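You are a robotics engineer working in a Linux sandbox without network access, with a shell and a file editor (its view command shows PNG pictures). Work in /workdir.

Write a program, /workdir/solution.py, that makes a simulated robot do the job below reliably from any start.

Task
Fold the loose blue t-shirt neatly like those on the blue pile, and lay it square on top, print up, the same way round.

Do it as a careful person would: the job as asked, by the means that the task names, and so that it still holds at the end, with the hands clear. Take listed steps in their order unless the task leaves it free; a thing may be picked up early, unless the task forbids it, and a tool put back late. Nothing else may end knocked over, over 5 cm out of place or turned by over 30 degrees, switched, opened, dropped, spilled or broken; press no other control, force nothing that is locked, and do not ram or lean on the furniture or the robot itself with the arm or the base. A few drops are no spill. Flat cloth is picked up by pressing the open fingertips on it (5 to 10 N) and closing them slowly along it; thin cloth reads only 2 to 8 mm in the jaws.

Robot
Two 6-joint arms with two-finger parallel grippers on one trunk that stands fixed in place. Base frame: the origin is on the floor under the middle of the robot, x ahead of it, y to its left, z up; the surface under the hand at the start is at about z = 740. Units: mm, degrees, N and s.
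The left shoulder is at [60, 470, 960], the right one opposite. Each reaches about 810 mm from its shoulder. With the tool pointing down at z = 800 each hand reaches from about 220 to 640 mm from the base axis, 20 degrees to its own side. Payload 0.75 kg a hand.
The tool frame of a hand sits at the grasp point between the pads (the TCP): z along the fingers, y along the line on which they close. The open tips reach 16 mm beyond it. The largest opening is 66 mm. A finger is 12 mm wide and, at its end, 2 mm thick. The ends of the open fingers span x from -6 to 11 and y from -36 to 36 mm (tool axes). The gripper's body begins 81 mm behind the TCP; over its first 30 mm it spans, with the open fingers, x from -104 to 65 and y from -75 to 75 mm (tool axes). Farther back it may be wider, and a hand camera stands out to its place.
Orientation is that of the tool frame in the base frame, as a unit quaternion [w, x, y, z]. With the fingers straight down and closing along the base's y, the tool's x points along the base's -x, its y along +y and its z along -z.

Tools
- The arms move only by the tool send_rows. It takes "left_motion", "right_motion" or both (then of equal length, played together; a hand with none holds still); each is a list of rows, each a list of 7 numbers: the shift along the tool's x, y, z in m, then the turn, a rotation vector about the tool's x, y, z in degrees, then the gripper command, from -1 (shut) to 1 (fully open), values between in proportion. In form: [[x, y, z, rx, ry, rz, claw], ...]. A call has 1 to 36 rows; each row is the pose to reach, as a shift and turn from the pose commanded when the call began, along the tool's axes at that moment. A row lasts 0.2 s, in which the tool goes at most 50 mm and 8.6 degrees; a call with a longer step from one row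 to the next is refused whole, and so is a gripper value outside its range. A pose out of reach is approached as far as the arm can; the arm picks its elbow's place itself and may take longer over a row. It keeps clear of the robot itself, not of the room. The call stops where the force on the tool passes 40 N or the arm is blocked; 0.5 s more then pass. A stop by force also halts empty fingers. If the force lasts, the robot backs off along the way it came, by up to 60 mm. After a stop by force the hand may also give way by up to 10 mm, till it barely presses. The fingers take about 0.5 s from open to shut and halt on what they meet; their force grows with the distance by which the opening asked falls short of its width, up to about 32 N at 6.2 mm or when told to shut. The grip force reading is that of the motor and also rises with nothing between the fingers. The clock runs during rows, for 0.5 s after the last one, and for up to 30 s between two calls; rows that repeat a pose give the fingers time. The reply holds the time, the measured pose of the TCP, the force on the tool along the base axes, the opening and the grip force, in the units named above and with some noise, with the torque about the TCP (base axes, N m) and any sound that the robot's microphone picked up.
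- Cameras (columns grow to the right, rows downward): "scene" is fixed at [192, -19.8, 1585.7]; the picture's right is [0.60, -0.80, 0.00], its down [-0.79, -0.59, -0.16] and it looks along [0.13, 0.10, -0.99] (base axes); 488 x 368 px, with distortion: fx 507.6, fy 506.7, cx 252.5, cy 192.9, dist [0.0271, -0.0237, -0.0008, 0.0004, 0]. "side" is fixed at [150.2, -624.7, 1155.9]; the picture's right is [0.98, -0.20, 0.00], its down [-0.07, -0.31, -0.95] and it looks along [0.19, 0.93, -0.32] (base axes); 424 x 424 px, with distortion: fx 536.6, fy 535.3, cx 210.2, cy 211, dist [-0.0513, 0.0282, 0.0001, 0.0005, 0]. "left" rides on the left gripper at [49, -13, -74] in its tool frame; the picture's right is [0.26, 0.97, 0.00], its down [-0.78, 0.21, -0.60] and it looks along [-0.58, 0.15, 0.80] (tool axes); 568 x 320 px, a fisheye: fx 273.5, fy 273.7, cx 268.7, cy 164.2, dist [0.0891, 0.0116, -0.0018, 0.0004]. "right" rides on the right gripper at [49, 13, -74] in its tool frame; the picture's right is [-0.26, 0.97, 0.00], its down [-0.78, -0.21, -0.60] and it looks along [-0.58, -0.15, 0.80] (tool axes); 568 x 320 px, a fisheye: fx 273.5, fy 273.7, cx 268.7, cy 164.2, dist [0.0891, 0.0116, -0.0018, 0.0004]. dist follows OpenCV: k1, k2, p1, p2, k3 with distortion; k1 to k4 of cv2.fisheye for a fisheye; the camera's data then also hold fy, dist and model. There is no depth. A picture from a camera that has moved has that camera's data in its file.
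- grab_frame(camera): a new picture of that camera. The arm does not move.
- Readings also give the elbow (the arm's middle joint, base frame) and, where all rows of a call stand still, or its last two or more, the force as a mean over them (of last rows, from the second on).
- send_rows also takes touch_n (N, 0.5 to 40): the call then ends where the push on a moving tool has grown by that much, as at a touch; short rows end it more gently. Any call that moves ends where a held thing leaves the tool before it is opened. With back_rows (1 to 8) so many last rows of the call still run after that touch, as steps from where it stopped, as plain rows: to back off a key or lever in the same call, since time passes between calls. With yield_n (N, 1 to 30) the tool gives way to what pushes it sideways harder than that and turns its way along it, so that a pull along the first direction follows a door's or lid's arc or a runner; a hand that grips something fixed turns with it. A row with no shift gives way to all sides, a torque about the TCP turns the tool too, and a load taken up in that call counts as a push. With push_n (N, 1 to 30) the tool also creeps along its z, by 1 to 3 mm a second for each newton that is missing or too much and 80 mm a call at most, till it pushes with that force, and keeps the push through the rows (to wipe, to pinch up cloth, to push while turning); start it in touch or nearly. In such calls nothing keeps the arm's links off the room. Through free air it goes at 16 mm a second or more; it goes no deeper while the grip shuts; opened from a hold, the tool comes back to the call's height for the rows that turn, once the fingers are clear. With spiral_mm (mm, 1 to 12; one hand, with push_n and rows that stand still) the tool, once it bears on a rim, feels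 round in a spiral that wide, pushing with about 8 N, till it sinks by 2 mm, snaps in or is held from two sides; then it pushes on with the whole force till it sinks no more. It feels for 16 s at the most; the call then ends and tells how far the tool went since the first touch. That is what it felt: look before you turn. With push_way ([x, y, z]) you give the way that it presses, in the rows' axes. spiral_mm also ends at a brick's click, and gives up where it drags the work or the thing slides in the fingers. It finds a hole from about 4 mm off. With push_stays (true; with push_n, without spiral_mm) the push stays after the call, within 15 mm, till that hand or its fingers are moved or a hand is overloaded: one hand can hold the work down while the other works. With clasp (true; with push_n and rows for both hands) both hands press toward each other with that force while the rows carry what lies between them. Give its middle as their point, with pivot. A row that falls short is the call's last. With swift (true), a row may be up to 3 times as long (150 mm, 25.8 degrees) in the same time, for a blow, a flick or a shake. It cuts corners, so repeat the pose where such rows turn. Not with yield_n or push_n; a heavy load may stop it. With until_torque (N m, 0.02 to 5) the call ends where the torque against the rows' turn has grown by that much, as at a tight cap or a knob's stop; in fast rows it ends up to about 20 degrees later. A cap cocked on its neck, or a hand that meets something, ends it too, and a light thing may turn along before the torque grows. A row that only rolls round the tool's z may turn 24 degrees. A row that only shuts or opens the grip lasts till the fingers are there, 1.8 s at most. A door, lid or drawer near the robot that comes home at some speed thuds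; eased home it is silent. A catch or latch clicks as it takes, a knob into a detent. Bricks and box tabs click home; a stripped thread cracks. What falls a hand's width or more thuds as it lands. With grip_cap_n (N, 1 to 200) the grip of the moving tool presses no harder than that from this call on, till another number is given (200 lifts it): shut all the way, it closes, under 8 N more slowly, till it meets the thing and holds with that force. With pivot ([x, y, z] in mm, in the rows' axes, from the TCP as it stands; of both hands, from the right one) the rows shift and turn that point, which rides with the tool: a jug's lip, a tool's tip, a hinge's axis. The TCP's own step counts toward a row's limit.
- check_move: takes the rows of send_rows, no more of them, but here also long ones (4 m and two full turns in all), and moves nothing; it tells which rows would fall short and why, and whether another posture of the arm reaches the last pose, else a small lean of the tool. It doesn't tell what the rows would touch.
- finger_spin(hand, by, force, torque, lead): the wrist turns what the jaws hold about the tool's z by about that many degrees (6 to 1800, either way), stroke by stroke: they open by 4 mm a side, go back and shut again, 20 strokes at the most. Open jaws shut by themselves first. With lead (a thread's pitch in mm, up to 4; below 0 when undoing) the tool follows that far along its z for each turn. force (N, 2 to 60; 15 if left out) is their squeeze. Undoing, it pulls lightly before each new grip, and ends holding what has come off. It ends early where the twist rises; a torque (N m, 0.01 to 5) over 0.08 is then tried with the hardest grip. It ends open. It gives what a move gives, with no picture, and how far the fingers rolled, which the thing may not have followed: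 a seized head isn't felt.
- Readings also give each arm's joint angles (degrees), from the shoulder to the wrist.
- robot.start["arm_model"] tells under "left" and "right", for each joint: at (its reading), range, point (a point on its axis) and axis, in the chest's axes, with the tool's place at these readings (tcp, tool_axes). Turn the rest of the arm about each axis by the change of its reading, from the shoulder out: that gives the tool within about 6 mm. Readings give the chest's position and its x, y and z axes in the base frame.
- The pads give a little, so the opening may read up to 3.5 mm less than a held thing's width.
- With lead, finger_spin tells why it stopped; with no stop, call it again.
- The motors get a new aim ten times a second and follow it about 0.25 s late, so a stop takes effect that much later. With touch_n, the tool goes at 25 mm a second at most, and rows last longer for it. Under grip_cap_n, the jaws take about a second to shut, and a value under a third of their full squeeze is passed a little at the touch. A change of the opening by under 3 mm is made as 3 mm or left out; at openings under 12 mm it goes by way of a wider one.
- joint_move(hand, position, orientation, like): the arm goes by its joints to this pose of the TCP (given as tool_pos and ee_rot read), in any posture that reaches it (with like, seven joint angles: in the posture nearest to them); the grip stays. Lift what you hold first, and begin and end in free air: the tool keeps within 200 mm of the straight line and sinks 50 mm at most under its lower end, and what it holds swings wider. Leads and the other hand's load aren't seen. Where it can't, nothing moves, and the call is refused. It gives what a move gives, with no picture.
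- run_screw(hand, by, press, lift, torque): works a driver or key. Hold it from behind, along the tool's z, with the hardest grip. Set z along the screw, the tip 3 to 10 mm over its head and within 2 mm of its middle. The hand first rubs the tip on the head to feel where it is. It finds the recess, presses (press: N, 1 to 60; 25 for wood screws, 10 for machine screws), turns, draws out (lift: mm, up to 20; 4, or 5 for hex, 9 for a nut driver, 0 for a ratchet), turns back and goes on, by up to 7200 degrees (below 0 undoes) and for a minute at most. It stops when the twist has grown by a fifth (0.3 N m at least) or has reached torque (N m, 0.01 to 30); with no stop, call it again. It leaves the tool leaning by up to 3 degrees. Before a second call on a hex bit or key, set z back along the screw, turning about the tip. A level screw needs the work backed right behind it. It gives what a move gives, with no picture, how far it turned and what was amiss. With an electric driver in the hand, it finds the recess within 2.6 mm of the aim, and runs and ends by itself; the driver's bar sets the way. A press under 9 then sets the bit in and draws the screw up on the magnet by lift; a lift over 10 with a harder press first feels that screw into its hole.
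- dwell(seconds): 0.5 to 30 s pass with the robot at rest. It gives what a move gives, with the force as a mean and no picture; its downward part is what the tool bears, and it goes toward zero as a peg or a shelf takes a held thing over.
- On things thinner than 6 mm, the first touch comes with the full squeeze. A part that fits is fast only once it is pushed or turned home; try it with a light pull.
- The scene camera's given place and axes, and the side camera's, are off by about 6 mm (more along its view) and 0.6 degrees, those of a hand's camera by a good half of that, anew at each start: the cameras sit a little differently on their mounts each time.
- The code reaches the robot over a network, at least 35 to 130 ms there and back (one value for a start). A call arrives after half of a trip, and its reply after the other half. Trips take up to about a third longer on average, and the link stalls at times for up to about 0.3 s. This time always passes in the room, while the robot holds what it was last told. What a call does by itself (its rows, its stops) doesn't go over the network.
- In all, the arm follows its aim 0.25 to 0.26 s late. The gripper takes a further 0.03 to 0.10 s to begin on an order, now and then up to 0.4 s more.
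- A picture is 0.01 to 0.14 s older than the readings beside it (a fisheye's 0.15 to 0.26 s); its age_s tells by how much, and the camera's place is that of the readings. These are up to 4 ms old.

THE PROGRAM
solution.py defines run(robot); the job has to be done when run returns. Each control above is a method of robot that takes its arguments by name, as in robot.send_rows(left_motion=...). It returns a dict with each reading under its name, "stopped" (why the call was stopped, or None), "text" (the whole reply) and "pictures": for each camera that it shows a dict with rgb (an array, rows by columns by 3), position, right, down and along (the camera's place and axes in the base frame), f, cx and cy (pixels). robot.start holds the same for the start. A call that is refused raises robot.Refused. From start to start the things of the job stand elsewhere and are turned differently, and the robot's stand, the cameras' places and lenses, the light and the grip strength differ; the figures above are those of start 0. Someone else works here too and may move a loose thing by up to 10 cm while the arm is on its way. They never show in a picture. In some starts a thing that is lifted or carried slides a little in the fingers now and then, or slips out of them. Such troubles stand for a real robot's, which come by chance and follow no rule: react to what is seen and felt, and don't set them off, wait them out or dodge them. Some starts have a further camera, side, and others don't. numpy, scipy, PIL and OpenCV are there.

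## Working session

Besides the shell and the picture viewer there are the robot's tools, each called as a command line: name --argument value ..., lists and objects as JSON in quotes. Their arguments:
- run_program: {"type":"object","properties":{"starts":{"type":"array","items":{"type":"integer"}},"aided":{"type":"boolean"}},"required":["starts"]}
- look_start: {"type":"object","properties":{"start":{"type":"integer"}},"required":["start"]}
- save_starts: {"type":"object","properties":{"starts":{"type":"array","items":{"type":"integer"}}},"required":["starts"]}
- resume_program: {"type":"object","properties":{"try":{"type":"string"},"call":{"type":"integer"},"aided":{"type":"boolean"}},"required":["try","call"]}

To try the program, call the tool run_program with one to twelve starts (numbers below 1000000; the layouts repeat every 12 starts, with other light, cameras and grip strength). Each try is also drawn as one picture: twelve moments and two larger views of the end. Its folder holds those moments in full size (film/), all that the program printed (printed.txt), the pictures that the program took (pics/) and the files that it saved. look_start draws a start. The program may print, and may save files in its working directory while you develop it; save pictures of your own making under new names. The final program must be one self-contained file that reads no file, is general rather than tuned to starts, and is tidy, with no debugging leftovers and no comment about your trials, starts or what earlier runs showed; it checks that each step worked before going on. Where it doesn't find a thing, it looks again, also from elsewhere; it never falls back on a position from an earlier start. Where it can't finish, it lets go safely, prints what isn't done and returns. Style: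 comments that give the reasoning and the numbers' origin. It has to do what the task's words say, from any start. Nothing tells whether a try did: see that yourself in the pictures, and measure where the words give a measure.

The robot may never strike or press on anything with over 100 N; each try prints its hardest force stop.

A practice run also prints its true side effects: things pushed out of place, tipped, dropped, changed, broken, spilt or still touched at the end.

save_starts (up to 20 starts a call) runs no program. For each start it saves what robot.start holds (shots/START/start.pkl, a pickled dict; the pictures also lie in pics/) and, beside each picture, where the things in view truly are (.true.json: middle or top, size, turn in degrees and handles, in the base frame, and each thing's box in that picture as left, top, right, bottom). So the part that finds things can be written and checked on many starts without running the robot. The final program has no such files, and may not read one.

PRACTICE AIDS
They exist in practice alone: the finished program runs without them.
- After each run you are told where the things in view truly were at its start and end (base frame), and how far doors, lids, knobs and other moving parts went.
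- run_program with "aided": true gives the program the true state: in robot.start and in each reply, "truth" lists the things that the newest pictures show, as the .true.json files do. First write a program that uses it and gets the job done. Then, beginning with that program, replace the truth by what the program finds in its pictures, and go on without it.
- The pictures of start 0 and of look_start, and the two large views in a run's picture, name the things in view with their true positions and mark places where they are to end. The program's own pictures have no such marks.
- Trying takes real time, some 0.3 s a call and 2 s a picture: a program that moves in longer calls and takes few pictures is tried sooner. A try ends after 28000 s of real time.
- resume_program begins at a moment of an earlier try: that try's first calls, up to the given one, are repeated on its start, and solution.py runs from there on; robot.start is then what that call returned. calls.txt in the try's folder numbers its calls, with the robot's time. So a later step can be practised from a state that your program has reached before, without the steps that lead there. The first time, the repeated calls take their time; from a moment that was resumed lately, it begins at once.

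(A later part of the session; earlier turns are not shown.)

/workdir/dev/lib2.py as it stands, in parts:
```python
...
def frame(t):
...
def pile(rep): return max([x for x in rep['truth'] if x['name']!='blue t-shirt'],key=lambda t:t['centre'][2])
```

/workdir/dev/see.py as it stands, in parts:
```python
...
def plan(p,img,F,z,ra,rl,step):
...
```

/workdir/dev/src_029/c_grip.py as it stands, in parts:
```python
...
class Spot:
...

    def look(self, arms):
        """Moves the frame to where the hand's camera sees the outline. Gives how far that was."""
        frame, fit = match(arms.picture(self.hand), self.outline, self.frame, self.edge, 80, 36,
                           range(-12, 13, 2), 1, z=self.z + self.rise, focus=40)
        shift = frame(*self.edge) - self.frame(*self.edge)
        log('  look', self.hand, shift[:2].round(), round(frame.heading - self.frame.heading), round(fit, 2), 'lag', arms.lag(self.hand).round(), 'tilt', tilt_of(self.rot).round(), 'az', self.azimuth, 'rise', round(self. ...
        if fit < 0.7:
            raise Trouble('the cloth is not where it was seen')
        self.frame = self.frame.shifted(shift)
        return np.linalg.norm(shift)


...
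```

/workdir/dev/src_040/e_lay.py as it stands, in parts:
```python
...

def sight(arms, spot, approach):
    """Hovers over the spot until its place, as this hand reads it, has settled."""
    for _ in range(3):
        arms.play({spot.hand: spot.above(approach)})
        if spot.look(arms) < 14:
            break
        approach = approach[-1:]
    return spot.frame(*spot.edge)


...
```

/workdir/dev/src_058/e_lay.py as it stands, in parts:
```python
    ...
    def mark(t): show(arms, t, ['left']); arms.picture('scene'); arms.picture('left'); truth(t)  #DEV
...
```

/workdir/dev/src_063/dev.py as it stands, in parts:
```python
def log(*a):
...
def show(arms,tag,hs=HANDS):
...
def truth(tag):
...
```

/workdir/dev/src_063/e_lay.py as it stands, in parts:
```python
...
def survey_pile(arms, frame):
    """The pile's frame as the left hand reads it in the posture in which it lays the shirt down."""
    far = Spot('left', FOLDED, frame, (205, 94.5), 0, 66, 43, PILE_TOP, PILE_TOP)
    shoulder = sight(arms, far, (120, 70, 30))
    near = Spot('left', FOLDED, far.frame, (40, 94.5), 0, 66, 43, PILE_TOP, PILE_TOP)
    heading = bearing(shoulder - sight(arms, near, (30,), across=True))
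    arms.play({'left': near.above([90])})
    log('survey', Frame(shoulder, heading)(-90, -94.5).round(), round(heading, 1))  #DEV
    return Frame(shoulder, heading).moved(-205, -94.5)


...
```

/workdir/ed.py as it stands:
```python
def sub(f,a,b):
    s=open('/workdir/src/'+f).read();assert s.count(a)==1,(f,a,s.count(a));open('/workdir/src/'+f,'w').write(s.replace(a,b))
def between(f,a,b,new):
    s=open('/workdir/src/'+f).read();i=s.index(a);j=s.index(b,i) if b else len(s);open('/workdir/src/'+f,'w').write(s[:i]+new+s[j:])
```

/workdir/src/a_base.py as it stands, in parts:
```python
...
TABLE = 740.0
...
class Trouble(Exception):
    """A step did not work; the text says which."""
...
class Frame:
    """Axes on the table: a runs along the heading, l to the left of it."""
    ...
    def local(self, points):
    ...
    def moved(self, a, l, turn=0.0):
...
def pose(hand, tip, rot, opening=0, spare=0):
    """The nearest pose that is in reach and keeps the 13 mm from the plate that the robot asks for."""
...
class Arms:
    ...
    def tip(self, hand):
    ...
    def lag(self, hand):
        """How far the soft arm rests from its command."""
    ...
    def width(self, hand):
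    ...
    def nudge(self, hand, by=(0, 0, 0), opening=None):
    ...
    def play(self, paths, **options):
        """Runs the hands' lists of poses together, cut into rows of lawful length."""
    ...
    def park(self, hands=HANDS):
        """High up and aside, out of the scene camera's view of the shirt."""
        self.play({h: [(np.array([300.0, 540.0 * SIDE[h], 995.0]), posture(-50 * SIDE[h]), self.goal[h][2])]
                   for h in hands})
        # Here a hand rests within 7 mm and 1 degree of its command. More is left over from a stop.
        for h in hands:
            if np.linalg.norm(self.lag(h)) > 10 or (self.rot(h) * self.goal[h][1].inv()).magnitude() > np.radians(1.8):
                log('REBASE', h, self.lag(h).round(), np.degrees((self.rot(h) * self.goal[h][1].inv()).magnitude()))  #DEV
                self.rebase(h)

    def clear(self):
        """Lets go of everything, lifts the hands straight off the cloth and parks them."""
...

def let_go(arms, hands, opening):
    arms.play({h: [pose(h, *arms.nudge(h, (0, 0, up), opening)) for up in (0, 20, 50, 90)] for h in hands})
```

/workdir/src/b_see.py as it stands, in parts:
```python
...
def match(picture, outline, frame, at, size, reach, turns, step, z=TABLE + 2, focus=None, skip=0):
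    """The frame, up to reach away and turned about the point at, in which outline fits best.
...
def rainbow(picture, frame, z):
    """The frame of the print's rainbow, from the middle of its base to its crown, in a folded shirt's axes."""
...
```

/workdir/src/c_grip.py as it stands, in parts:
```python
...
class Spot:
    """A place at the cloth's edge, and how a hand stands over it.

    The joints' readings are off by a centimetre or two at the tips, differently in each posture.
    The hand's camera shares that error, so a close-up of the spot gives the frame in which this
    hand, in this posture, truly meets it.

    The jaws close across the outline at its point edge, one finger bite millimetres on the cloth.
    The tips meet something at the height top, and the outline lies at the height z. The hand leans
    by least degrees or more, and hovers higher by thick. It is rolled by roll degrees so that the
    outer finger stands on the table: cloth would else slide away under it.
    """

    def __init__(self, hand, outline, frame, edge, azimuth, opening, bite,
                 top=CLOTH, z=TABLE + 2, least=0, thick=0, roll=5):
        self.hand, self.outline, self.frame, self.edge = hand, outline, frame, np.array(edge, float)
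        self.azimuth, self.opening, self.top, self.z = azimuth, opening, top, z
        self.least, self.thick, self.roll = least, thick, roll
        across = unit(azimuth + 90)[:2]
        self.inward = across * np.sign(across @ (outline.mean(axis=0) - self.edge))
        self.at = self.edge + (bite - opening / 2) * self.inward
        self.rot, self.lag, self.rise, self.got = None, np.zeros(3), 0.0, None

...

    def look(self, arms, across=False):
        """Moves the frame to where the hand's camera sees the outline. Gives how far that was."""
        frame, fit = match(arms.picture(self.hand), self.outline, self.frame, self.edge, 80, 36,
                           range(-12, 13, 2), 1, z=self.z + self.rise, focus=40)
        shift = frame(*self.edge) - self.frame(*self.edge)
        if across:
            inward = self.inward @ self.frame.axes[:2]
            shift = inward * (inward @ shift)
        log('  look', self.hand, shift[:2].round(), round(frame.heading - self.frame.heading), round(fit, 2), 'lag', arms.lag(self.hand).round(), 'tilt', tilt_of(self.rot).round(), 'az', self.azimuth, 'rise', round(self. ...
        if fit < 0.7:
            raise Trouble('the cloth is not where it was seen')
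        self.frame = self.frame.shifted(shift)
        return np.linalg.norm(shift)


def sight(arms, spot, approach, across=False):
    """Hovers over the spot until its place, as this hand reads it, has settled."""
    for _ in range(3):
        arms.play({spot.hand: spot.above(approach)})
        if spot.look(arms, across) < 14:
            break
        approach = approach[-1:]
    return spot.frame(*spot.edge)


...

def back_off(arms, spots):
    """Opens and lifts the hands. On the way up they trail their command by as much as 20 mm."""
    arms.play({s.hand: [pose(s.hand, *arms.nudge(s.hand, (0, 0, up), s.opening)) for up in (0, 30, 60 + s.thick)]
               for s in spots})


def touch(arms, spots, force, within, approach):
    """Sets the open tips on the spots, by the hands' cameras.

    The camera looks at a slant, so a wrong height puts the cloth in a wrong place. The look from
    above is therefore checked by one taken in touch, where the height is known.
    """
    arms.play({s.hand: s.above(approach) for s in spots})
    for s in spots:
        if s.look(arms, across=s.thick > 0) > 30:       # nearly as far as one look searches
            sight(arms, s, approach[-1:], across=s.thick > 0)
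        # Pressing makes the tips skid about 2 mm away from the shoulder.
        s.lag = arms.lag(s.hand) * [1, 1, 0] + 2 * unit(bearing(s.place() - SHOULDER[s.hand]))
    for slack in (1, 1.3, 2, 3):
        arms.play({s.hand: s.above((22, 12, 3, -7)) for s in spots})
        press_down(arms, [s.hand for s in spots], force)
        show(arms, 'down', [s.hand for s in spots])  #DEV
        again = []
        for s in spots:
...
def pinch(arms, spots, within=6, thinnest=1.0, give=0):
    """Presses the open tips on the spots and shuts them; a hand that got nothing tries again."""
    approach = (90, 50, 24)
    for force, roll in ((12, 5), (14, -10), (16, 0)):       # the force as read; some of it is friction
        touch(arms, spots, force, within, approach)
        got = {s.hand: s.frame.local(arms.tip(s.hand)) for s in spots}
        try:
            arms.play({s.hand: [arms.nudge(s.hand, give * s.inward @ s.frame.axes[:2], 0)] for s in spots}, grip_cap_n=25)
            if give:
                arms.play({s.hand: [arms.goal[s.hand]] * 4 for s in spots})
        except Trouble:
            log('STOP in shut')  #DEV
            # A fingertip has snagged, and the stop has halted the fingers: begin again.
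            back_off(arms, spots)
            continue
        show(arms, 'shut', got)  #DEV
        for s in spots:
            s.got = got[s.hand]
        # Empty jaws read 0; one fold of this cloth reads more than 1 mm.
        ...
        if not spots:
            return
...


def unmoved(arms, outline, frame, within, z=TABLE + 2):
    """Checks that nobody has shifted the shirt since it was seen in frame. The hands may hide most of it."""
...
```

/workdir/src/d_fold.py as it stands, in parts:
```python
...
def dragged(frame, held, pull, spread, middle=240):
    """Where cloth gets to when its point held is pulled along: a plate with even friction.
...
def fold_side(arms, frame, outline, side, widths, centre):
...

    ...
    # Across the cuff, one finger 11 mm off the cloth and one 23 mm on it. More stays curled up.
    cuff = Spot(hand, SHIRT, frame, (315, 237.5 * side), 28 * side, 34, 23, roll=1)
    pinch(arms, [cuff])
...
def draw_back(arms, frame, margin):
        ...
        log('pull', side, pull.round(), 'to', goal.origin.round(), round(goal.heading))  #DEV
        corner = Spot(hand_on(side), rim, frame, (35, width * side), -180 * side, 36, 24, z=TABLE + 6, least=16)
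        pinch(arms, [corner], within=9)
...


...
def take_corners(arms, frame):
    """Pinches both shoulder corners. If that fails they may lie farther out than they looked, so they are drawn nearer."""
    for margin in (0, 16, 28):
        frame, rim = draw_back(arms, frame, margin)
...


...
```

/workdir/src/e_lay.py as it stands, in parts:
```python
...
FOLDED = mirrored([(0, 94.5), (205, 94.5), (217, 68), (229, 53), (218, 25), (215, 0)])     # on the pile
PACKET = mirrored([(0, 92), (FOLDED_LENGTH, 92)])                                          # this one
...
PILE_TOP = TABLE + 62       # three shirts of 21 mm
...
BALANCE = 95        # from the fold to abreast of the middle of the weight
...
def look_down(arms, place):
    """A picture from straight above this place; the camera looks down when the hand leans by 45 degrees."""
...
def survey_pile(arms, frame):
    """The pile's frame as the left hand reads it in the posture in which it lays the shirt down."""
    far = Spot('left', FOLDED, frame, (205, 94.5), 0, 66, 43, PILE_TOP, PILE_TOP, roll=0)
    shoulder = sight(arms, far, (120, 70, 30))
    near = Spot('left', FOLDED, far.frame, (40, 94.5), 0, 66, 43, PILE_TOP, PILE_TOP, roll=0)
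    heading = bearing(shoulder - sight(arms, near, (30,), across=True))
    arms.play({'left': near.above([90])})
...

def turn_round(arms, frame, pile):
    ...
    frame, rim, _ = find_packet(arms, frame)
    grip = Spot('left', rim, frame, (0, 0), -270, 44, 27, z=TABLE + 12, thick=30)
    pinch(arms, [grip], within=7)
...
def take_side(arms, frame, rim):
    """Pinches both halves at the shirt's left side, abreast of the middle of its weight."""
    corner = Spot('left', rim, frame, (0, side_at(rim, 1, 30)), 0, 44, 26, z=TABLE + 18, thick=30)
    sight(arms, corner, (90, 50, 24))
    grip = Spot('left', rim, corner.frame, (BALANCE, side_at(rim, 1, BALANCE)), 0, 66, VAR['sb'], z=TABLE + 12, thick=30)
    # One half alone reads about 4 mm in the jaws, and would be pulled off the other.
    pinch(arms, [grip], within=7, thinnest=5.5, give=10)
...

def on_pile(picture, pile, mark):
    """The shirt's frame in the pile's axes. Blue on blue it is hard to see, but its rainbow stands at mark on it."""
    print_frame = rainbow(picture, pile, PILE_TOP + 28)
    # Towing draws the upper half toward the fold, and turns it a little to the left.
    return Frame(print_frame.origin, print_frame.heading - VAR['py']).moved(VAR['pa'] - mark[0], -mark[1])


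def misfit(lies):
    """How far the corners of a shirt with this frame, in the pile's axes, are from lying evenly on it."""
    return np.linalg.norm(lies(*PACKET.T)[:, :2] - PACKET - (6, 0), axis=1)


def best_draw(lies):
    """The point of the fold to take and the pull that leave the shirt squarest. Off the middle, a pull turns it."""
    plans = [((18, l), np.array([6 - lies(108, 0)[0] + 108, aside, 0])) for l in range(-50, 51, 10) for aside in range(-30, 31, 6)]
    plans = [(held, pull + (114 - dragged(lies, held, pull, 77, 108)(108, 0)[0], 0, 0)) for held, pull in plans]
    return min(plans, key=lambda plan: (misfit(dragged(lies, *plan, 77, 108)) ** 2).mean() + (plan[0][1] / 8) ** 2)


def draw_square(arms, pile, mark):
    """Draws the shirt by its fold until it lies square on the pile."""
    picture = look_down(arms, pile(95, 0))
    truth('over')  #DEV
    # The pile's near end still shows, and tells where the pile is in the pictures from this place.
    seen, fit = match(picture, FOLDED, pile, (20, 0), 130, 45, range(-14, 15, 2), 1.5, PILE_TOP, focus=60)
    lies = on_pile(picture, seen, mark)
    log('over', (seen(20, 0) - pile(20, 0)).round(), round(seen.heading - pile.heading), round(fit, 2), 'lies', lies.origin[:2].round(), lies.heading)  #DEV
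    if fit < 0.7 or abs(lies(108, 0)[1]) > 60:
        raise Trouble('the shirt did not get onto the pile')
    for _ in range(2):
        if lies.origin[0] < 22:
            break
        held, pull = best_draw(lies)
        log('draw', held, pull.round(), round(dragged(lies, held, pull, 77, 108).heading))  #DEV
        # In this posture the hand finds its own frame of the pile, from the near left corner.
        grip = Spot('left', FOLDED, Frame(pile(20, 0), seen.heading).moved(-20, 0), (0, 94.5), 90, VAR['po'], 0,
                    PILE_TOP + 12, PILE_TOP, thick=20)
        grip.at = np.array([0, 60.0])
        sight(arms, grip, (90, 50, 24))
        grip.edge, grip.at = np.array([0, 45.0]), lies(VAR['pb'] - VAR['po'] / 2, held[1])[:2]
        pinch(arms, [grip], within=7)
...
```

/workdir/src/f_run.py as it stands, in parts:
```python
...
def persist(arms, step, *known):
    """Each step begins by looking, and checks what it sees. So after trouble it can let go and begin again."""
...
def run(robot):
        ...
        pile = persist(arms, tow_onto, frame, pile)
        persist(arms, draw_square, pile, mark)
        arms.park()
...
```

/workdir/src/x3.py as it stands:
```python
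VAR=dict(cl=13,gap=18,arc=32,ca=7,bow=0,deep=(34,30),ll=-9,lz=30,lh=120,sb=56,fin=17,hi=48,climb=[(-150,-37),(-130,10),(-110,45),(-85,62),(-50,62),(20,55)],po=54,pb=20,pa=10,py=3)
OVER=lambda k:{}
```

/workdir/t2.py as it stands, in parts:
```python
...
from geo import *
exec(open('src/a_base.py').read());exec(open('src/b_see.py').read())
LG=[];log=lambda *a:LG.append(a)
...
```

```bash
cd /workdir && cat > s2.sh <<'E'
for r in $(ls -d runs/$1* | sort -t t -k3 -n); do echo "== ${r#runs/} $(grep -E "TROUBLE|STOP|MISS|SHORT|REBASE|^shut|^strip|^over|^lies|^draw |  fold|^packet" $r/log.txt | sed -E 's/^shut.* (w[0-9.]+) \|.* (w[0-9.]+)$/\1,\2/; s/^shut.* (w[0-9.]+)$/\1/; s/^strip.* w /W/; s/off.*//; s/^over.*lies/over/; s/^packet.* (\[[^]]*\])$/P\1/; s/  fold \[ *([0-9]+)[^ ]* +([0-9]+)[^]]*\] [0-9]+ hem/f\1,\2 h/; s/aside /a/; s/\. /  /g; s/\.\]/]/g' | cut -c1-130 | tr -s ' ' | tr '\n' ';')"; done
E
sh s2.sh 066; python e2.py 066 6 2
```

```text
== 066_start16 w2.3;w2.3;W[184, 186, 183, 183, 184] ;w5.1;W[179, 184, 185, 185, 184] ;w3.1,w3.1;f212,216 h 12.5 a4.1;f211,216 h 12.5 a11.7;f210,215 h 12.5 a3.2;P[223 204];P[222 205];w3.1;P[225 205];w7.4;over [75 3] 7.0;draw (18, -30) [-73 -6 0] -1;w7.4;lies [10 -2] -13.0 [25 56 53 17];TROUBLE draw_square the shirt does not lie square on the pile;over [16 -1] -1.0;
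== 066_start17 w2.7;w2.5;W[183, 183, 181, 182, 184] ;w4.2;W[177, 181, 181, 182, 184] ;w3.1,w0.0;MISS ['right'];STOPPED stopped in row 1 (right hand): the force on the tool passed its limit at 40 N (the readings are from after the stop); the ;TROUBLE corners a move was stopped: stopped in row 1 (right hand): the force on the tool passed its limit at 40 N (the readings ar;REBASE left [-3 -6 -4] 3.2597293405516488;W[182, 184, 183, 182, 179] ;w2.1;W[182, 181, 182, 182, 181] ;w3.4,w2.1;f221,220 h 12.5 a3.2;f217,217 h 9.5 a1.0;P[225 191];P[226 191];w3.6;P[232 192];w9.7;over [64 17] -3.0;draw (18, -20) [-57 -18 0] 0;w8.0;lies [0 3] -9.0 [ 9 32 37 20];
== 066_start18 w2.4;w3.0;W[183, 181, 177, 176, 181] ;w5.1;W[180, 181, 179, 178, 180] ;w3.3,w1.8;f214,216 h 16.5 a0.8;REBASE right [-1 3 -8] 1.8006772184492048;P[221 197];P[221 195];w3.3;P[222 193];w9.9;over [72 0] 3.0;draw (18, -10) [-66 0 0] 0;w8.1;lies [5 4] -13.0 [20 49 50 23];
== 066_start21 w3.2;w2.5;W[188, 189, 188, 182, 180] ;w4.6;W[188, 188, 189, 183, 181] ;w1.8,w2.8;f218,216 h 15.5 a7.9;f214,214 h 15.5 a3.6;f213,213 h 15.5 a1.2;REBASE left [-3 -3 -5] 1.863298714727378;P[222 203];P[221 201];w5.5;P[229 194];w9.9;over [82 13] 1.0;draw (18, -20) [-77 -12 0] -1;w6.7;lies [10 6] -9.0 [19 33 30 12];
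== 066_start22 w2.5;STOPPED stopped in row 1 (right hand): the force on the tool passed its limit at 40 N (the readings are from after the stop); the ;STOP in shut;w2.8;W[184, 184, 182, 184, 186] ;w2.4;W[183, 183, 185, 182, 186] ;TROUBLE corners a place to grip is out of reach;W[186, 185, 187, 182, 186] ;w3.4;W[187, 187, 188, 184, 186] ;w4.3,w1.2;MISS ['right'];w0.0;MISS ['right'];w3.7;TROUBLE fold_in_half the shirt was moved;W[188, 190, 190, 189, 186] ;w3.5,w2.1;f221,220 h 8.5 a0.0;f218,218 h 8.5 a8.9;f213,213 h 7.5 a3.7;P[219 209];P[221 205];w3.7;P[220 202];w12.1;over [ 84 -15] -3.0;draw (18, 20) [-78 12 0] 0;w4.2;lies [ -9 -14] -5.0 [16 34 40 27];
== 066_start31 w2.6;w3.2;W[195, 196, 191, 189, 187] ;w4.9;W[187, 193, 192, 190, 188] ;TROUBLE corners a place to grip is out of reach;W[187, 193, 192, 191, 187] ;w4.2;W[191, 196, 194, 190, 187] ;w3.2,w2.7;f223,225 h 10 a1.4;f209,210 h 10 a2.6;P[225 208];P[224 206];w3.2;P[234 211];w9.2;over [69 -0] 7.0;draw (18, -20) [-66 0 0] 0;w6.6;lies [-1 1] -5.0 [ 1 18 24 15];
066_start16 drag [-1. 15.] 7 corners [[-9, -96], [31, 84], [181, -147], [238, 35]] yaw -13 hem [[230, 3], [176, -126]] neck [193. -53.] top 841
066_start17 drag [-3.  7.] 3 corners [[7, -80], [24, 93], [214, -112], [233, 71]] yaw -6 hem [[233, 56], [213, -83]] neck [201. -16.] top 844
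066_start18 drag [-0.  7.] 3 corners [[-1, -91], [23, 91], [210, -113], [230, 74]] yaw -8 hem [[224, 49], [206, -94]] neck [189. -17.] top 844
066_start21 drag [-3.  8.] 4 corners [[8, -88], [22, 97], [220, -98], [234, 89]] yaw -4 hem [[231, 62], [215, -73]] neck [200.  -8.] top 844
066_start22 drag [-1.  9.] 6 corners [[-7, -96], [-4, 87], [210, -94], [202, 82]] yaw -1 hem [[192, 24], [204, -57]] neck [180. -19.] top 842
066_start31 drag [-1.  7.] 3 corners [[7, -91], [13, 100], [222, -89], [233, 103]] yaw -2 hem [[230, 68], [208, -73]] neck [192.  -6.] top 838
```

View /workdir/m.png

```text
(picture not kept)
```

```bash
cd /workdir && for k in 17 22 18 21; do echo == $k; sed -n '/^corners/,/^land/p' runs/066_start$k/log.txt | grep -E "^corners|look right|^down.*r \[|^shut.*r \[|miss right|TROUBLE|STOP|MISS" | sed -E 's/\| l [^|]*//' | head -24 | cut -c1-150; done; grep -B5 -A1 STOPPED runs/066_start22/log.txt | cut -c1-700
```

```text
== 17
corners [array([432.,  89.]), array([434., -91.])]
  look right [-17.   3.] 6 0.96 lag [-1.  1.  1.] tilt 40.0 az 45.0 rise 0
down t 71.2 | r [629. -90. 729.] e[ 5. -1. 15.] F[-17.  -9.  16.] w43.9
  look right [-22. -16.] -8 0.95 lag [ 5. -1. 15.] tilt 40.0 az 45.0 rise 1
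  miss right [-26. -13.]
down t 74.7 | r [ 603. -103.  732.] e[ 4. -0. 12.] F[-10.  -6.  13.] w43.7
  look right [1. 2.] 2 0.92 lag [ 4. -0. 12.] tilt 40.0 az 45.0 rise 1
  miss right [1. 2.]
shut t 76.0 | r [ 603. -103.  732.] e[ 12. -10.  11.] F[-9. -8.  8.] w0.0
MISS ['right']
STOPPED stopped in row 1 (right hand): the force on the tool passed its limit at 40 N (the readings are from after the stop); the commanded pose is no
TROUBLE corners a move was stopped: stopped in row 1 (right hand): the force on the tool passed its limit at 40 N (the readings are from after the sto
corners [array([426.,  81.]), array([432., -88.])]
  look right [-20.  -3.] -4 0.97 lag [ 4. -0.  6.] tilt 32.0 az 45.0 rise 0
down t 103.9 | r [601. -92. 731.] e[ 6. -3. 14.] F[-16.  -9.  15.] w43.3
  look right [-13.  -2.] -6 0.96 lag [ 6. -3. 14.] tilt 32.0 az 45.0 rise 0
  miss right [-14.   1.]
down t 107.4 | r [587. -91. 734.] e[ 5. -3. 11.] F[-14.  -9.  12.] w43.5
  look right [2. 4.] 2 0.94 lag [ 5. -3. 11.] tilt 32.0 az 45.0 rise 1
  miss right [2. 4.]
shut t 108.5 | r [587. -91. 734.] e[ 5.  2. 11.] F[-8. -4.  9.] w2.1
== 22
corners [array([420.,  93.]), array([420., -93.])]
  look right [-9. -8.] 4 0.98 lag [-2. -2.  5.] tilt 28.0 az 45.0 rise 0
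down t 85.8 | r [606. -89. 728.] e[ 2.  2. 16.] F[-17. -11.  15.] w44.1
  look right [-4. -1.] 6 0.97 lag [ 2.  2. 16.] tilt 28.0 az 45.0 rise 0
  miss right [-7. -3.]
TROUBLE corners a place to grip is out of reach
  look right [  8. -11.] 4 0.99 lag [ 2. -4.  5.] tilt 16.0 az 180.0 rise 0
down t 104.2 | r [242. -53. 731.] e[ 3. -0. 12.] F[-4. -7. 17.] w36.1
  look right [-25.   4.] 2 0.98 lag [ 3. -0. 12.] tilt 16.0 az 180.0 rise -1
  miss right [-25.   2.]
down t 107.5 | r [217. -51. 731.] e[ 3.  0. 12.] F[-3. -8. 18.] w36.3
  look right [21. -2.] 0 0.98 lag [ 3.  0. 12.] tilt 16.0 az 180.0 rise -1
  miss right [21. -3.]
down t 110.8 | r [238. -54. 733.] e[ 2. -3. 10.] F[ -7. -12.  16.] w36.4
  look right [-13.   0.] 2 0.98 lag [ 2. -3. 10.] tilt 16.0 az 180.0 rise -1
  miss right [-12.   4.]
shut t 111.9 | r [238. -54. 733.] e[ 4.  1. 11.] F[-3. -4. 11.] w3.4
corners [array([420.,  93.]), array([420., -93.])]
  look right [ 2. -7.] 6 0.98 lag [ 1. -0.  9.] tilt 22.0 az 45.0 rise 0
down t 125.8 | r [593. -89. 730.] e[ 2. -1. 13.] F[-14.  -9.  11.] w43.9
  look right [-5. -3.] 6 0.97 lag [ 2. -1. 13.] tilt 22.0 az 45.0 rise -1
  miss right [-4. -1.]
shut t 131.6 | r [593. -89. 730.] e[ 5. -2. 13.] F[-10.  -8.   8.] w1.2
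MISS ['right']
== 18
corners [array([424.,  85.]), array([416., -89.])]
  look right [7. 2.] 0 0.97 lag [-1.  1.  1.] tilt 34.0 az 45.0 rise 0
down t 67.1 | r [636. -90. 734.] e[ 4.  4. 12.] F[ 6.  2. 11.] w43.2
  look right [ -9. -11.] -4 0.96 lag [ 4.  4. 12.] tilt 34.0 az 45.0 rise 2
  miss right [-12. -13.]
down t 70.7 | r [ 624. -103.  736.] e[ 1.  4. 10.] F[-13.  -6.  11.] w43.5
  look right [8. 5.] 8 0.95 lag [ 1.  4. 10.] tilt 34.0 az 45.0 rise 2
  miss right [11.  5.]
shut t 72.6 | r [ 624. -103.  736.] e[ 0. 11. 11.] F[-13.  -6.   9.] w1.8
== 21
corners [array([426.,  87.]), array([418., -90.])]
  look right [ 1. -5.] 4 0.98 lag [-3.  1. -1.] tilt 24.0 az 45.0 rise 0
down t 74.5 | r [607. -90. 734.] e[ 0.  1. 11.] F[-17. -10.  15.] w44.2
  look right [-3. -2.] 4 0.97 lag [ 0.  1. 11.] tilt 24.0 az 45.0 rise 1
  miss right [-4. -1.]
shut t 76.8 | r [607. -90. 734.] e[ 1.  9. 11.] F[11.  8.  8.] w2.8
  look right [6. 2.] 0 0.99 lag [ 2.  5. 12.] tilt 4.0 az -28.0 rise -3
  miss right [6. 5.]
down t 33.2 | r [ 557. -151.  728.] e[ 1.  3. 13.] F[-17. -10.  16.] w35.0
  look right [-1. -1.] 0 1.0 lag [ 1.  3. 13.] tilt 4.0 az -28.0 rise -3
  miss right [-0.  1.]
STOPPED stopped in row 1 (right hand): the force on the tool passed its limit at 40 N (the readings are from after the stop); the commanded pose is now the measured one time_s: 34.1 ; left_tool_pos: [302.7, 538.1, 1007.9] ; left_ee_rot: [0.003, 0.42, 0.907, -0.008] ; left_contact_force: [1.3, -0.4, 1.0] ; left_mean force: [5.06, 1.15, -0.9] ; left_torque: [-0.1, 0.19, -0.02] ; left_gripper_width: 34.4 ; left_grasp_force: 0.0 ; left_joint angles: [-16.4, -19.0, 0.0, 119.7, 0.9, 79.7, -66.3] ; left_elbow: [20.1, 458.1, 1263.0] ; right_tool_pos: [559.8, -148.2, 757.1] ; right_ee_rot: [0.038, 0.222, 0.974, 0.009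] ; right_contact_force: [4.6, 3.2, 0.2] ; right_mean force: [-16.64, -10.89, 15.1] ;
STOP in shut
```

```bash
cd /workdir && cat > an6.py <<'E'
import glob,re,numpy as np,sys
V=lambda s:np.array(s.split(),float)
for r in sorted(sum((glob.glob(f'runs/{q}*') for q in sys.argv[1].split(',')),[])):
    try:L=open(r+'/log.txt').read().split('\n')
    except: continue
    down={};az={};out={'l':[],'r':[]};miss={}
    for l in L:
        m=re.match(r'  look (\w)\w+ .* az (\S+)',l)
        if m:az[m[1]]=float(m[2])
        m=re.match(r'  miss (\w)\w+ \[(.*)\]',l)
        if m:miss[m[1]]=V(m[2])
        for h,g,e,F,w in re.findall(r'\| (\w) \[([^]]*)\] e\[([^]]*)\] F\[([^]]*)\] w(\S+)',l):
            if l.startswith('down'):down[h]=V(e),V(F),V(g)
            elif l.startswith('shut') and h in az:
                s=1 if h=='l' else -1;A=abs(az[h])
                kind='cuff' if 20<A<36 else 'cor' if 36<A<80 and az[h]*s<0 else None
                if not kind:continue
                inw=np.array([.47,-.88*s]) if kind=='cuff' else np.array([-.707,-.707*s])
                out[h].append(f"{kind} {(V(e)-down[h][0])[:2]@inw:+.0f} w{w} m{miss[h]@inw:+.0f}")
    print(r[5:],' L ','; '.join(out['l']),'   R ','; '.join(out['r']))
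E
python an6.py 030,045,063,064,066 | cut -c1-200; python - <<'E'
import glob,re
for k in (17,22):
    print([f.split('/')[-1][:3] for f in sorted(glob.glob(f'/workdir/runs/066_start{k}/pics/*right.png'))])
E
```

```text
030_start0  L  cuff +3 w3.2 m-1; cor +8 w3.5 m+3    R  cuff +4 w2.5 m-0; cor +6 w2.8 m+7
030_start1  L  cuff +5 w1.8 m+3; cor -1 w2.2 m+1    R  cuff +3 w2.5 m+0; cor +1 w3.6 m+1
030_start4  L  cuff +3 w2.4 m-0; cor +7 w4.3 m-0    R  cuff +3 w2.4 m-4; cor +6 w3.5 m+4
030_start5  L  cuff +4 w3.1 m-2; cor +1 w3.1 m+6    R  cuff +4 w2.4 m+0; cor +2 w2.8 m+6
030_start6  L  cuff +3 w3.4 m-0; cor +5 w2.3 m-4    R  cuff +5 w3.1 m+0; cor +5 w3.4 m+0
030_start9  L  cuff +3 w3.8 m+4; cor -1 w3.0 m+1    R  cuff +2 w2.5 m+3; cor +1 w3.5 m+4
045_start0  L  cuff +4 w3.0 m-2; cor +5 w2.0 m-2    R  cuff +4 w2.5 m-1; cor +6 w2.5 m+8
045_start1  L  cuff +6 w3.2 m-4    R  cuff +3 w3.2 m-4
045_start11  L  cuff +5 w2.9 m+0; cor +5 w3.2 m+5    R  cuff +4 w2.5 m+2; cor +6 w3.2 m+1
045_start4  L  cuff +3 w3.5 m-3; cor +4 w3.5 m+1    R  cuff +3 w2.7 m+1; cor +8 w4.6 m+3
045_start5  L  cuff +3 w2.5 m+0; cor +6 w3.4 m+4    R  cuff +5 w2.4 m-1; cuff +3 w3.5 m+3
045_start8  L  cuff +3 w2.5 m+2; cor +7 w3.4 m+4    R  cuff +5 w2.5 m+5; cor +9 w3.7 m+3
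063_start13  L  cuff +4 w3.6 m-1; cor +5 w2.4 m+1    R  cuff +3 w2.4 m-2; cor +5 w2.4 m+1
063_start15  L  cuff +4 w2.4 m+1; cor +8 w3.1 m-2    R  cuff +4 w3.7 m-5; cor +9 w3.4 m+4
063_start42  L  cuff +2 w2.9 m+0; cor +6 w2.9 m+0    R  cuff +4 w2.5 m+0; cor +8 w3.2 m+2
063_start60  L  cuff +2 w3.1 m+1; cor +9 w3.5 m+4    R  cuff +4 w2.4 m+1; cor +5 w3.5 m-11
064_start14  L  cuff +5 w2.3 m-0; cor +4 w2.3 m+4    R  cuff +4 w2.0 m+1; cor +7 w3.5 m+1
064_start15  L  cuff +3 w2.4 m+0; cor +10 w3.4 m-3    R  cuff +3 w2.7 m-1; cor +8 w3.4 m+1
064_start16  L  cuff +4 w2.3 m-1; cor +5 w3.1 m+4    R  cuff +4 w2.3 m+1; cor +6 w3.1 m+6
064_start18  L  cuff +3 w2.7 m-2; cor +6 w2.7 m+3; cor +6 w3.3 m-1    R  cuff +4 w2.4 m+1; cor +5 w0.0 m-4; cor +5 w0.0 m+0; cor +7 w1.8 m-5; cor +13 w0.0 m+11
064_start23  L  cuff +5 w2.9 m+0; cor +6 w2.9 m+4    R  cuff +4 w2.6 m-2; cor +6 w2.9 m+2
064_start60  L  cuff +3 w2.4 m+0; cor +6 w2.8 m+6    R  cuff +4 w3.5 m+3; cor +8 w3.1 m+1
066_start16  L  cuff +5 w2.3 m-0; cor +8 w3.1 m-0    R  cuff +4 w2.3 m+2; cor +4 w3.1 m+4
066_start17  L  cuff +2 w2.5 m-2; cor +12 w3.1 m+3; cor +13 w3.4 m+9    R  cuff +3 w2.7 m-3; cor -13 w0.0 m+1; cor +4 w2.1 m+1
066_start18  L  cuff +4 w3.0 m-1; cor +6 w3.3 m-0    R  cuff +4 w2.4 m+1; cor +6 w1.8 m-4
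066_start21  L  cuff +3 w3.2 m-4; cor +2 w1.8 m+3    R  cuff +5 w2.5 m-1; cor +5 w2.8 m+2
066_start22  L  cuff +4 w2.5 m+3; cor +5 w4.3 m-0; cor +8 w3.5 m+0    R  cuff +2 w2.8 m-2; cor -3 w1.2 m+2; cor -13 w0.0 m-1; cor +14 w3.7 m+2; cor -5 w2.1 m+4
066_start31  L  cuff +4 w2.6 m+1; cor +4 w3.2 m-3    R  cuff +3 w3.2 m+2; cor +8 w2.7 m+2
['000', '004', '009', '044', '047', '058', '063', '067', '089', '094', '098', '104', '108']
['000', '025', '029', '033', '038', '042', '047', '081', '088', '103', '107', '111', '116', '126', '131', '136', '139', '144', '148', '158', '164', '174', '178', '182']
```

```bash
cd /workdir && python - <<'E'
from ed import *
between('a_base.py',"def let_go",None,'''def let_go(arms, hands, opening, lift=90):
    """Opens and lifts the hands. One that presses is eased first, or its opening fingers would snag."""
    ease = {h: np.clip(arms.lag(h)[2] - 5, 0, 15) for h in hands}
    arms.play({h: [pose(h, *arms.nudge(h, (0, 0, ease[h])))]
               + [pose(h, *arms.nudge(h, (0, 0, ease[h] + up), opening)) for up in (0, 20, lift)] for h in hands})
''')
sub('a_base.py',"np.radians(1.8)","np.radians(2.5)")
sub('a_base.py',"within 7 mm and 1 degree of","within 9 mm and 2 degrees of")
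between('c_grip.py',"def back_off","def touch(",'''def back_off(arms, spots):
    """On the way up a hand trails its command by as much as 20 mm, so it is sent well above the cloth."""
    let_go(arms, [s.hand for s in spots], spots[0].opening, 55 + spots[0].thick)


''')
sub('c_grip.py',"least=0, thick=0, roll=5):","least=0, thick=0, roll=1, straight=False):")
sub('c_grip.py',"self.least, self.thick, self.roll = least, thick, roll","self.least, self.thick, self.roll, self.straight = least, thick, roll, straight")
sub('c_grip.py',"outer finger stands on the table: cloth would else slide away under it.","outer finger reaches the table beside thick cloth. A straight edge tells only the offset across it.")
sub('c_grip.py',"def look(self, arms, across=False):","def look(self, arms):")
sub('c_grip.py',"        if across:\n","        if self.straight:\n")
sub('c_grip.py',"def sight(arms, spot, approach, across=False):","def sight(arms, spot, approach):")
sub('c_grip.py',"spot.look(arms, across) < 14","spot.look(arms) < 14")
sub('c_grip.py',"s.look(arms, across=s.thick > 0) > 30","s.look(arms) > 30")
sub('c_grip.py',"sight(arms, s, approach[-1:], across=s.thick > 0)","sight(arms, s, approach[-1:])")
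between('c_grip.py',"    for force, roll in","def unmoved",'''    for force in (12, 13, 14, 14):      # as read; some of it is the joints' friction
        touch(arms, spots, force, within, approach)
        approach = (24,)
        for s in spots:
            s.got = s.frame.local(arms.tip(s.hand))
        try:
            arms.play({s.hand: [arms.nudge(s.hand, give * s.inward @ s.frame.axes[:2], 0)] for s in spots}, grip_cap_n=25)
            if give:
                arms.play({s.hand: [arms.goal[s.hand]] * 4 for s in spots})
        except Trouble:
            log('STOP in shut')  #DEV
            # A fingertip has snagged, and the stop has halted the fingers: begin again.
            back_off(arms, spots)
            continue
        show(arms, 'shut', [s.hand for s in spots])  #DEV
        # Empty jaws read 0; one fold of this cloth reads more than 1 mm.
        spots = [s for s in spots if arms.width(s.hand) < thinnest]
        if not spots:
            return
        log('MISS', [s.hand for s in spots])  #DEV
        # A hand is truly rolled by up to 6 degrees from its reading, so one finger may have hovered.
        # Shutting draws the hand toward the other one, which bore the load.
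        for s in spots:
            drawn_in = (s.frame.local(arms.tip(s.hand)) - s.got) @ s.inward - give
            s.at, s.roll = s.at + 3 * s.inward, s.roll + (5 if drawn_in > 0 else -5)
        back_off(arms, spots)
    raise Trouble('the cloth could not be pinched')


''')
sub('d_fold.py',"34, 23, roll=1)","34, 23)")
sub('d_fold.py',"z=TABLE + 6, least=16)","z=TABLE + 6, least=16, roll=2, straight=True)")
sub('d_fold.py',"for margin in (0, 16, 28)","for margin in (4, 18, 30)")
sub('e_lay.py',"(205, 94.5), 0, 66, 43, PILE_TOP, PILE_TOP, roll=0)","(205, 94.5), 0, 66, 43, PILE_TOP, PILE_TOP)")
sub('e_lay.py',"(40, 94.5), 0, 66, 43, PILE_TOP, PILE_TOP, roll=0)","(40, 94.5), 0, 66, 43, PILE_TOP, PILE_TOP, straight=True)")
sub('e_lay.py',"sight(arms, near, (30,), across=True)","sight(arms, near, (30,))")
sub('e_lay.py',"-270, 44, 27, z=TABLE + 12, thick=30)","-270, 44, 27, z=TABLE + 12, thick=30, roll=4, straight=True)")
sub('e_lay.py',"VAR['sb'], z=TABLE + 12, thick=30)","VAR['sb'],\n                z=TABLE + 12, thick=30, roll=4, straight=True)")
sub('e_lay.py',"0, 44, 26, z=TABLE + 18, thick=30)","0, 44, 26, z=TABLE + 18, thick=30, roll=4)")
between('e_lay.py',"def on_pile",None,'''def on_pile(picture, pile, mark):
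    """The shirt's frame in the pile's axes. Blue on blue it is hard to see, but its rainbow stands at mark on it."""
    # Towing draws the upper half, and the rainbow with it, 10 mm toward the fold.
    return rainbow(picture, pile, PILE_TOP + 28).moved(VAR['pa'] - mark[0], -mark[1])


def misfit(lies):
    """How far the corners of a shirt with this frame, in the pile's axes, are from lying evenly on it."""
    return np.linalg.norm(lies(*PACKET.T)[:, :2] - PACKET - (6, 0), axis=1)


def best_draw(lies):
    """The place on the fold to take, and the pull, that leave the shirt squarest. Off the middle, a pull turns it."""
    def end(l, pull):
        return dragged(lies, (18, l), pull, 65, BALANCE)

    plans = [(l, np.array([6 - lies.origin[0], aside, 0])) for l in range(-55, 41, 5) for aside in range(-30, 31, 6)]
    plans = [(l, pull + (6 - end(l, pull).origin[0], 0, 0)) for l, pull in plans]
    return min(plans, key=lambda plan: (misfit(end(*plan)) ** 2).mean() + (plan[0] / 8) ** 2)


def view_pile(arms, pile, mark):
    """Where the pile is in the pictures from above it, by its near end, which still shows; and how the shirt lies on it."""
    picture = look_down(arms, pile(95, 0))
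    truth('over')  #DEV
    seen, fit = match(picture, FOLDED, pile, (20, 0), 130, 45, range(-14, 15, 2), 1.5, PILE_TOP, focus=60)
    lies = on_pile(picture, seen, mark)
    log('over', (seen(20, 0) - pile(20, 0)).round(), round(seen.heading - pile.heading), round(fit, 2), 'lies', lies.origin[:2].round(), lies.heading)  #DEV
    if fit < 0.7 or abs(lies(BALANCE, 0)[1]) > 60:
        raise Trouble('the shirt did not get onto the pile')
    return seen, lies


def draw_fold(arms, pile, lies):
    """Draws the shirt by its fold toward the pile's."""
    l, pull = best_draw(lies)
    log('draw', l, pull.round())  #DEV
    # In this posture the hand finds its own frame of the pile, from the near left corner.
    grip = Spot('left', FOLDED, pile, (0, 94.5), 90, VAR['po'], 0, PILE_TOP + 12, PILE_TOP, thick=20, roll=4)
    grip.at = np.array([0, 60.0])
    sight(arms, grip, (90, 50, 24))
    # The side that was towed lies thicker, which puts the middle of the drag 11 mm to the left.
    grip.edge, grip.straight, grip.at = np.array([0, 45.0]), True, lies(VAR['pb'] - VAR['po'] / 2, l + VAR['pl'])[:2]
    pinch(arms, [grip], within=7)
    arms.play({'left': [pose('left', grip.frame(*(grip.got + u * pull[:2]), grip.top + grip.rise + 14), grip.rot)
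                        for u in np.linspace(0, 1, 6)]})
    show(arms, 'drawn', ['left'])  #DEV
    let_go(arms, ['left'], 40)


def draw_square(arms, pile, mark):
    """Draws the shirt back until it lies square on the pile."""
    seen, lies = persist(arms, view_pile, pile, mark)
    for _ in range(3):
        if lies.origin[0] < 22:
            break
        try:
            draw_fold(arms, Frame(pile(20, 0), seen.heading).moved(-20, 0), lies)
        except Trouble as trouble:
            log('TROUBLE draw', trouble)  #DEV
            arms.clear()
        lies = on_pile(look_down(arms, pile(95, 0)), seen, mark)
        log('lies', lies.origin[:2].round(), lies.heading, misfit(lies).round())  #DEV
    truth('end')  #DEV
    look_down(arms, pile(160, 0))  #DEV
    if np.abs(lies(108, 0)[:2] - (114, 0)).max() > 25 or abs(lies.heading) > 15:
        raise Trouble('the shirt does not lie square on the pile')
''')
sub('f_run.py',"persist(arms, draw_square, pile, mark)","draw_square(arms, pile, mark)")
sub('x3.py',"py=3","pl=11")
E
python mk.py x3
```

```text
(no output)
```

run_program --starts '[25,26,28,32,35,48]' --aided true

```text
start 25: the program ran to its end; ended at 174 s after 127 calls; force stops 0; side effects: none; picture: runs/067_start25/film.png
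truly, at the start (base frame, mm): blue t-shirt middle [432.0, 63.0, 742.0], its own corners (two of the hem, then the upper outer ends) [[191.0, -89.0, 742.0], [211.0, 243.0, 742.0], [562.0, 308.0, 743.0], [532.0, -195.0, 743.0]], the middle of its top edge [635.0, 51.0, 742.0], 100% lying open
truly, at the end (base frame, mm): blue t-shirt middle [357.0, 544.0, 815.0], its own corners (two of the hem, then the upper outer ends) [[491.0, 573.0, 809.0], [449.0, 432.0, 803.0], [322.0, 523.0, 807.0], [359.0, 570.0, 807.0]], the middle of its top edge [441.0, 529.0, 813.0], 30% lying open; folded blue t-shirt middle [376.0, 546.0, 792.0], turned -111.0 degrees; folded blue t-shirt middle [380.0, 533.0, 771.0], turned -115.0 degrees; folded blue t-shirt middle [376.0, 541.0, 750.0], turned -117.0 degrees

start 26: the program ran to its end; ended at 164 s after 117 calls; force stops 0; side effects: none; picture: runs/067_start26/film.png
truly, at the start (base frame, mm): blue t-shirt middle [458.0, 92.0, 742.0], its own corners (two of the hem, then the upper outer ends) [[243.0, -95.0, 742.0], [212.0, 236.0, 742.0], [549.0, 354.0, 743.0], [596.0, -148.0, 743.0]], the middle of its top edge [660.0, 111.0, 742.0], 100% lying open; folded blue t-shirt middle [398.0, 500.0, 792.0], turned -115.0 degrees; folded blue t-shirt middle [405.0, 496.0, 771.0], turned -113.0 degrees; folded blue t-shirt middle [401.0, 505.0, 750.0], turned -116.0 degrees
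truly, at the end (base frame, mm): blue t-shirt middle [383.0, 512.0, 816.0], its own corners (two of the hem, then the upper outer ends) [[499.0, 518.0, 808.0], [470.0, 402.0, 807.0], [417.0, 525.0, 814.0], [368.0, 573.0, 822.0]], the middle of its top edge [466.0, 480.0, 819.0], 29% lying open; folded blue t-shirt middle [401.0, 509.0, 792.0], turned -111.0 degrees; folded blue t-shirt middle [405.0, 496.0, 771.0], turned -113.0 degrees; folded blue t-shirt middle [402.0, 505.0, 750.0], turned -116.0 degrees

start 28: the program ran to its end; ended at 176 s after 127 calls; force stops 0; side effects: none; picture: runs/067_start28/film.png
truly, at the start (base frame, mm): blue t-shirt middle [451.0, 41.0, 742.0], its own corners (two of the hem, then the upper outer ends) [[212.0, -115.0, 742.0], [228.0, 218.0, 742.0], [578.0, 287.0, 743.0], [554.0, -217.0, 743.0]], the middle of its top edge [654.0, 31.0, 742.0], 100% lying open; folded blue t-shirt middle [339.0, 468.0, 792.0], turned -106.0 degrees; folded blue t-shirt middle [347.0, 460.0, 771.0], turned -105.0 degrees; folded blue t-shirt middle [342.0, 469.0, 750.0], turned -108.0 degrees
truly, at the end (base frame, mm): blue t-shirt middle [317.0, 471.0, 814.0], its own corners (two of the hem, then the upper outer ends) [[452.0, 493.0, 809.0], [412.0, 377.0, 810.0], [340.0, 508.0, 824.0], [308.0, 520.0, 807.0]], the middle of its top edge [400.0, 440.0, 808.0], 29% lying open; folded blue t-shirt middle [341.0, 476.0, 792.0], turned -101.0 degrees; folded blue t-shirt middle [347.0, 460.0, 771.0], turned -105.0 degrees; folded blue t-shirt middle [343.0, 469.0, 750.0], turned -108.0 degrees

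start 32: the program ran to its end; ended at 186 s after 133 calls; force stops 0; side effects: none; picture: runs/067_start32/film.png
truly, at the start (base frame, mm): blue t-shirt middle [428.0, -39.0, 742.0], its own corners (two of the hem, then the upper outer ends) [[205.0, -217.0, 742.0], [188.0, 115.0, 742.0], [530.0, 219.0, 743.0], [556.0, -285.0, 743.0]], the middle of its top edge [631.0, -28.0, 742.0], 100% lying open; folded blue t-shirt middle [408.0, 385.0, 792.0], turned -69.0 degrees; folded blue t-shirt middle [419.0, 384.0, 771.0], turned -67.0 degrees; folded blue t-shirt middle [412.0, 388.0, 750.0], turned -70.0 degrees
truly, at the end (base frame, mm): blue t-shirt middle [387.0, 391.0, 816.0], its own corners (two of the hem, then the upper outer ends) [[471.0, 504.0, 806.0], [530.0, 376.0, 806.0], [377.0, 394.0, 807.0], [327.0, 406.0, 809.0]], the middle of its top edge [457.0, 440.0, 809.0], 30% lying open; folded blue t-shirt middle [403.0, 394.0, 792.0], turned -63.0 degrees; folded blue t-shirt middle [419.0, 384.0, 771.0], turned -67.0 degrees; folded blue t-shirt middle [411.0, 389.0, 750.0], turned -70.0 degrees

start 35: the program ran to its end; ended at 176 s after 123 calls; force stops 0; side effects: none; picture: runs/067_start35/film.png
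truly, at the start (base frame, mm): blue t-shirt middle [437.0, 20.0, 742.0], its own corners (two of the hem, then the upper outer ends) [[199.0, -137.0, 742.0], [213.0, 196.0, 742.0], [563.0, 267.0, 743.0], [541.0, -237.0, 743.0]], the middle of its top edge [640.0, 11.0, 742.0], 100% lying open; folded blue t-shirt middle [344.0, 496.0, 792.0], turned -64.0 degrees; folded blue t-shirt middle [354.0, 495.0, 771.0], turned -63.0 degrees; folded blue t-shirt middle [346.0, 497.0, 750.0], turned -66.0 degrees
truly, at the end (base frame, mm): blue t-shirt middle [321.0, 488.0, 815.0], its own corners (two of the hem, then the upper outer ends) [[388.0, 617.0, 813.0], [454.0, 486.0, 808.0], [308.0, 485.0, 807.0], [293.0, 510.0, 812.0]], the middle of its top edge [404.0, 530.0, 808.0], 31% lying open; folded blue t-shirt middle [336.0, 506.0, 792.0], turned -58.0 degrees; folded blue t-shirt middle [353.0, 495.0, 771.0], turned -63.0 degrees; folded blue t-shirt middle [346.0, 497.0, 750.0], turned -66.0 degrees

start 48: the program ran to its end; ended at 179 s after 136 calls; force stops 0; side effects: none; picture: runs/067_start48/film.png
truly, at the start (base frame, mm): blue t-shirt middle [457.0, -1.0, 742.0], its own corners (two of the hem, then the upper outer ends) [[304.0, -242.0, 742.0], [180.0, 67.0, 742.0], [469.0, 276.0, 743.0], [657.0, -192.0, 743.0]], the middle of its top edge [645.0, 75.0, 742.0], 100% lying open; folded blue t-shirt middle [363.0, 419.0, 792.0], turned -88.0 degrees; folded blue t-shirt middle [376.0, 420.0, 771.0], turned -87.0 degrees; folded blue t-shirt middle [369.0, 423.0, 750.0], turned -90.0 degrees
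truly, at the end (base frame, mm): blue t-shirt middle [347.0, 436.0, 815.0], its own corners (two of the hem, then the upper outer ends) [[456.0, 524.0, 803.0], [470.0, 386.0, 809.0], [357.0, 421.0, 807.0], [307.0, 481.0, 815.0]], the middle of its top edge [442.0, 449.0, 808.0], 30% lying open; folded blue t-shirt middle [361.0, 426.0, 792.0], turned -84.0 degrees; folded blue t-shirt middle [376.0, 420.0, 771.0], turned -87.0 degrees; folded blue t-shirt middle [369.0, 423.0, 750.0], turned -90.0 degrees
```

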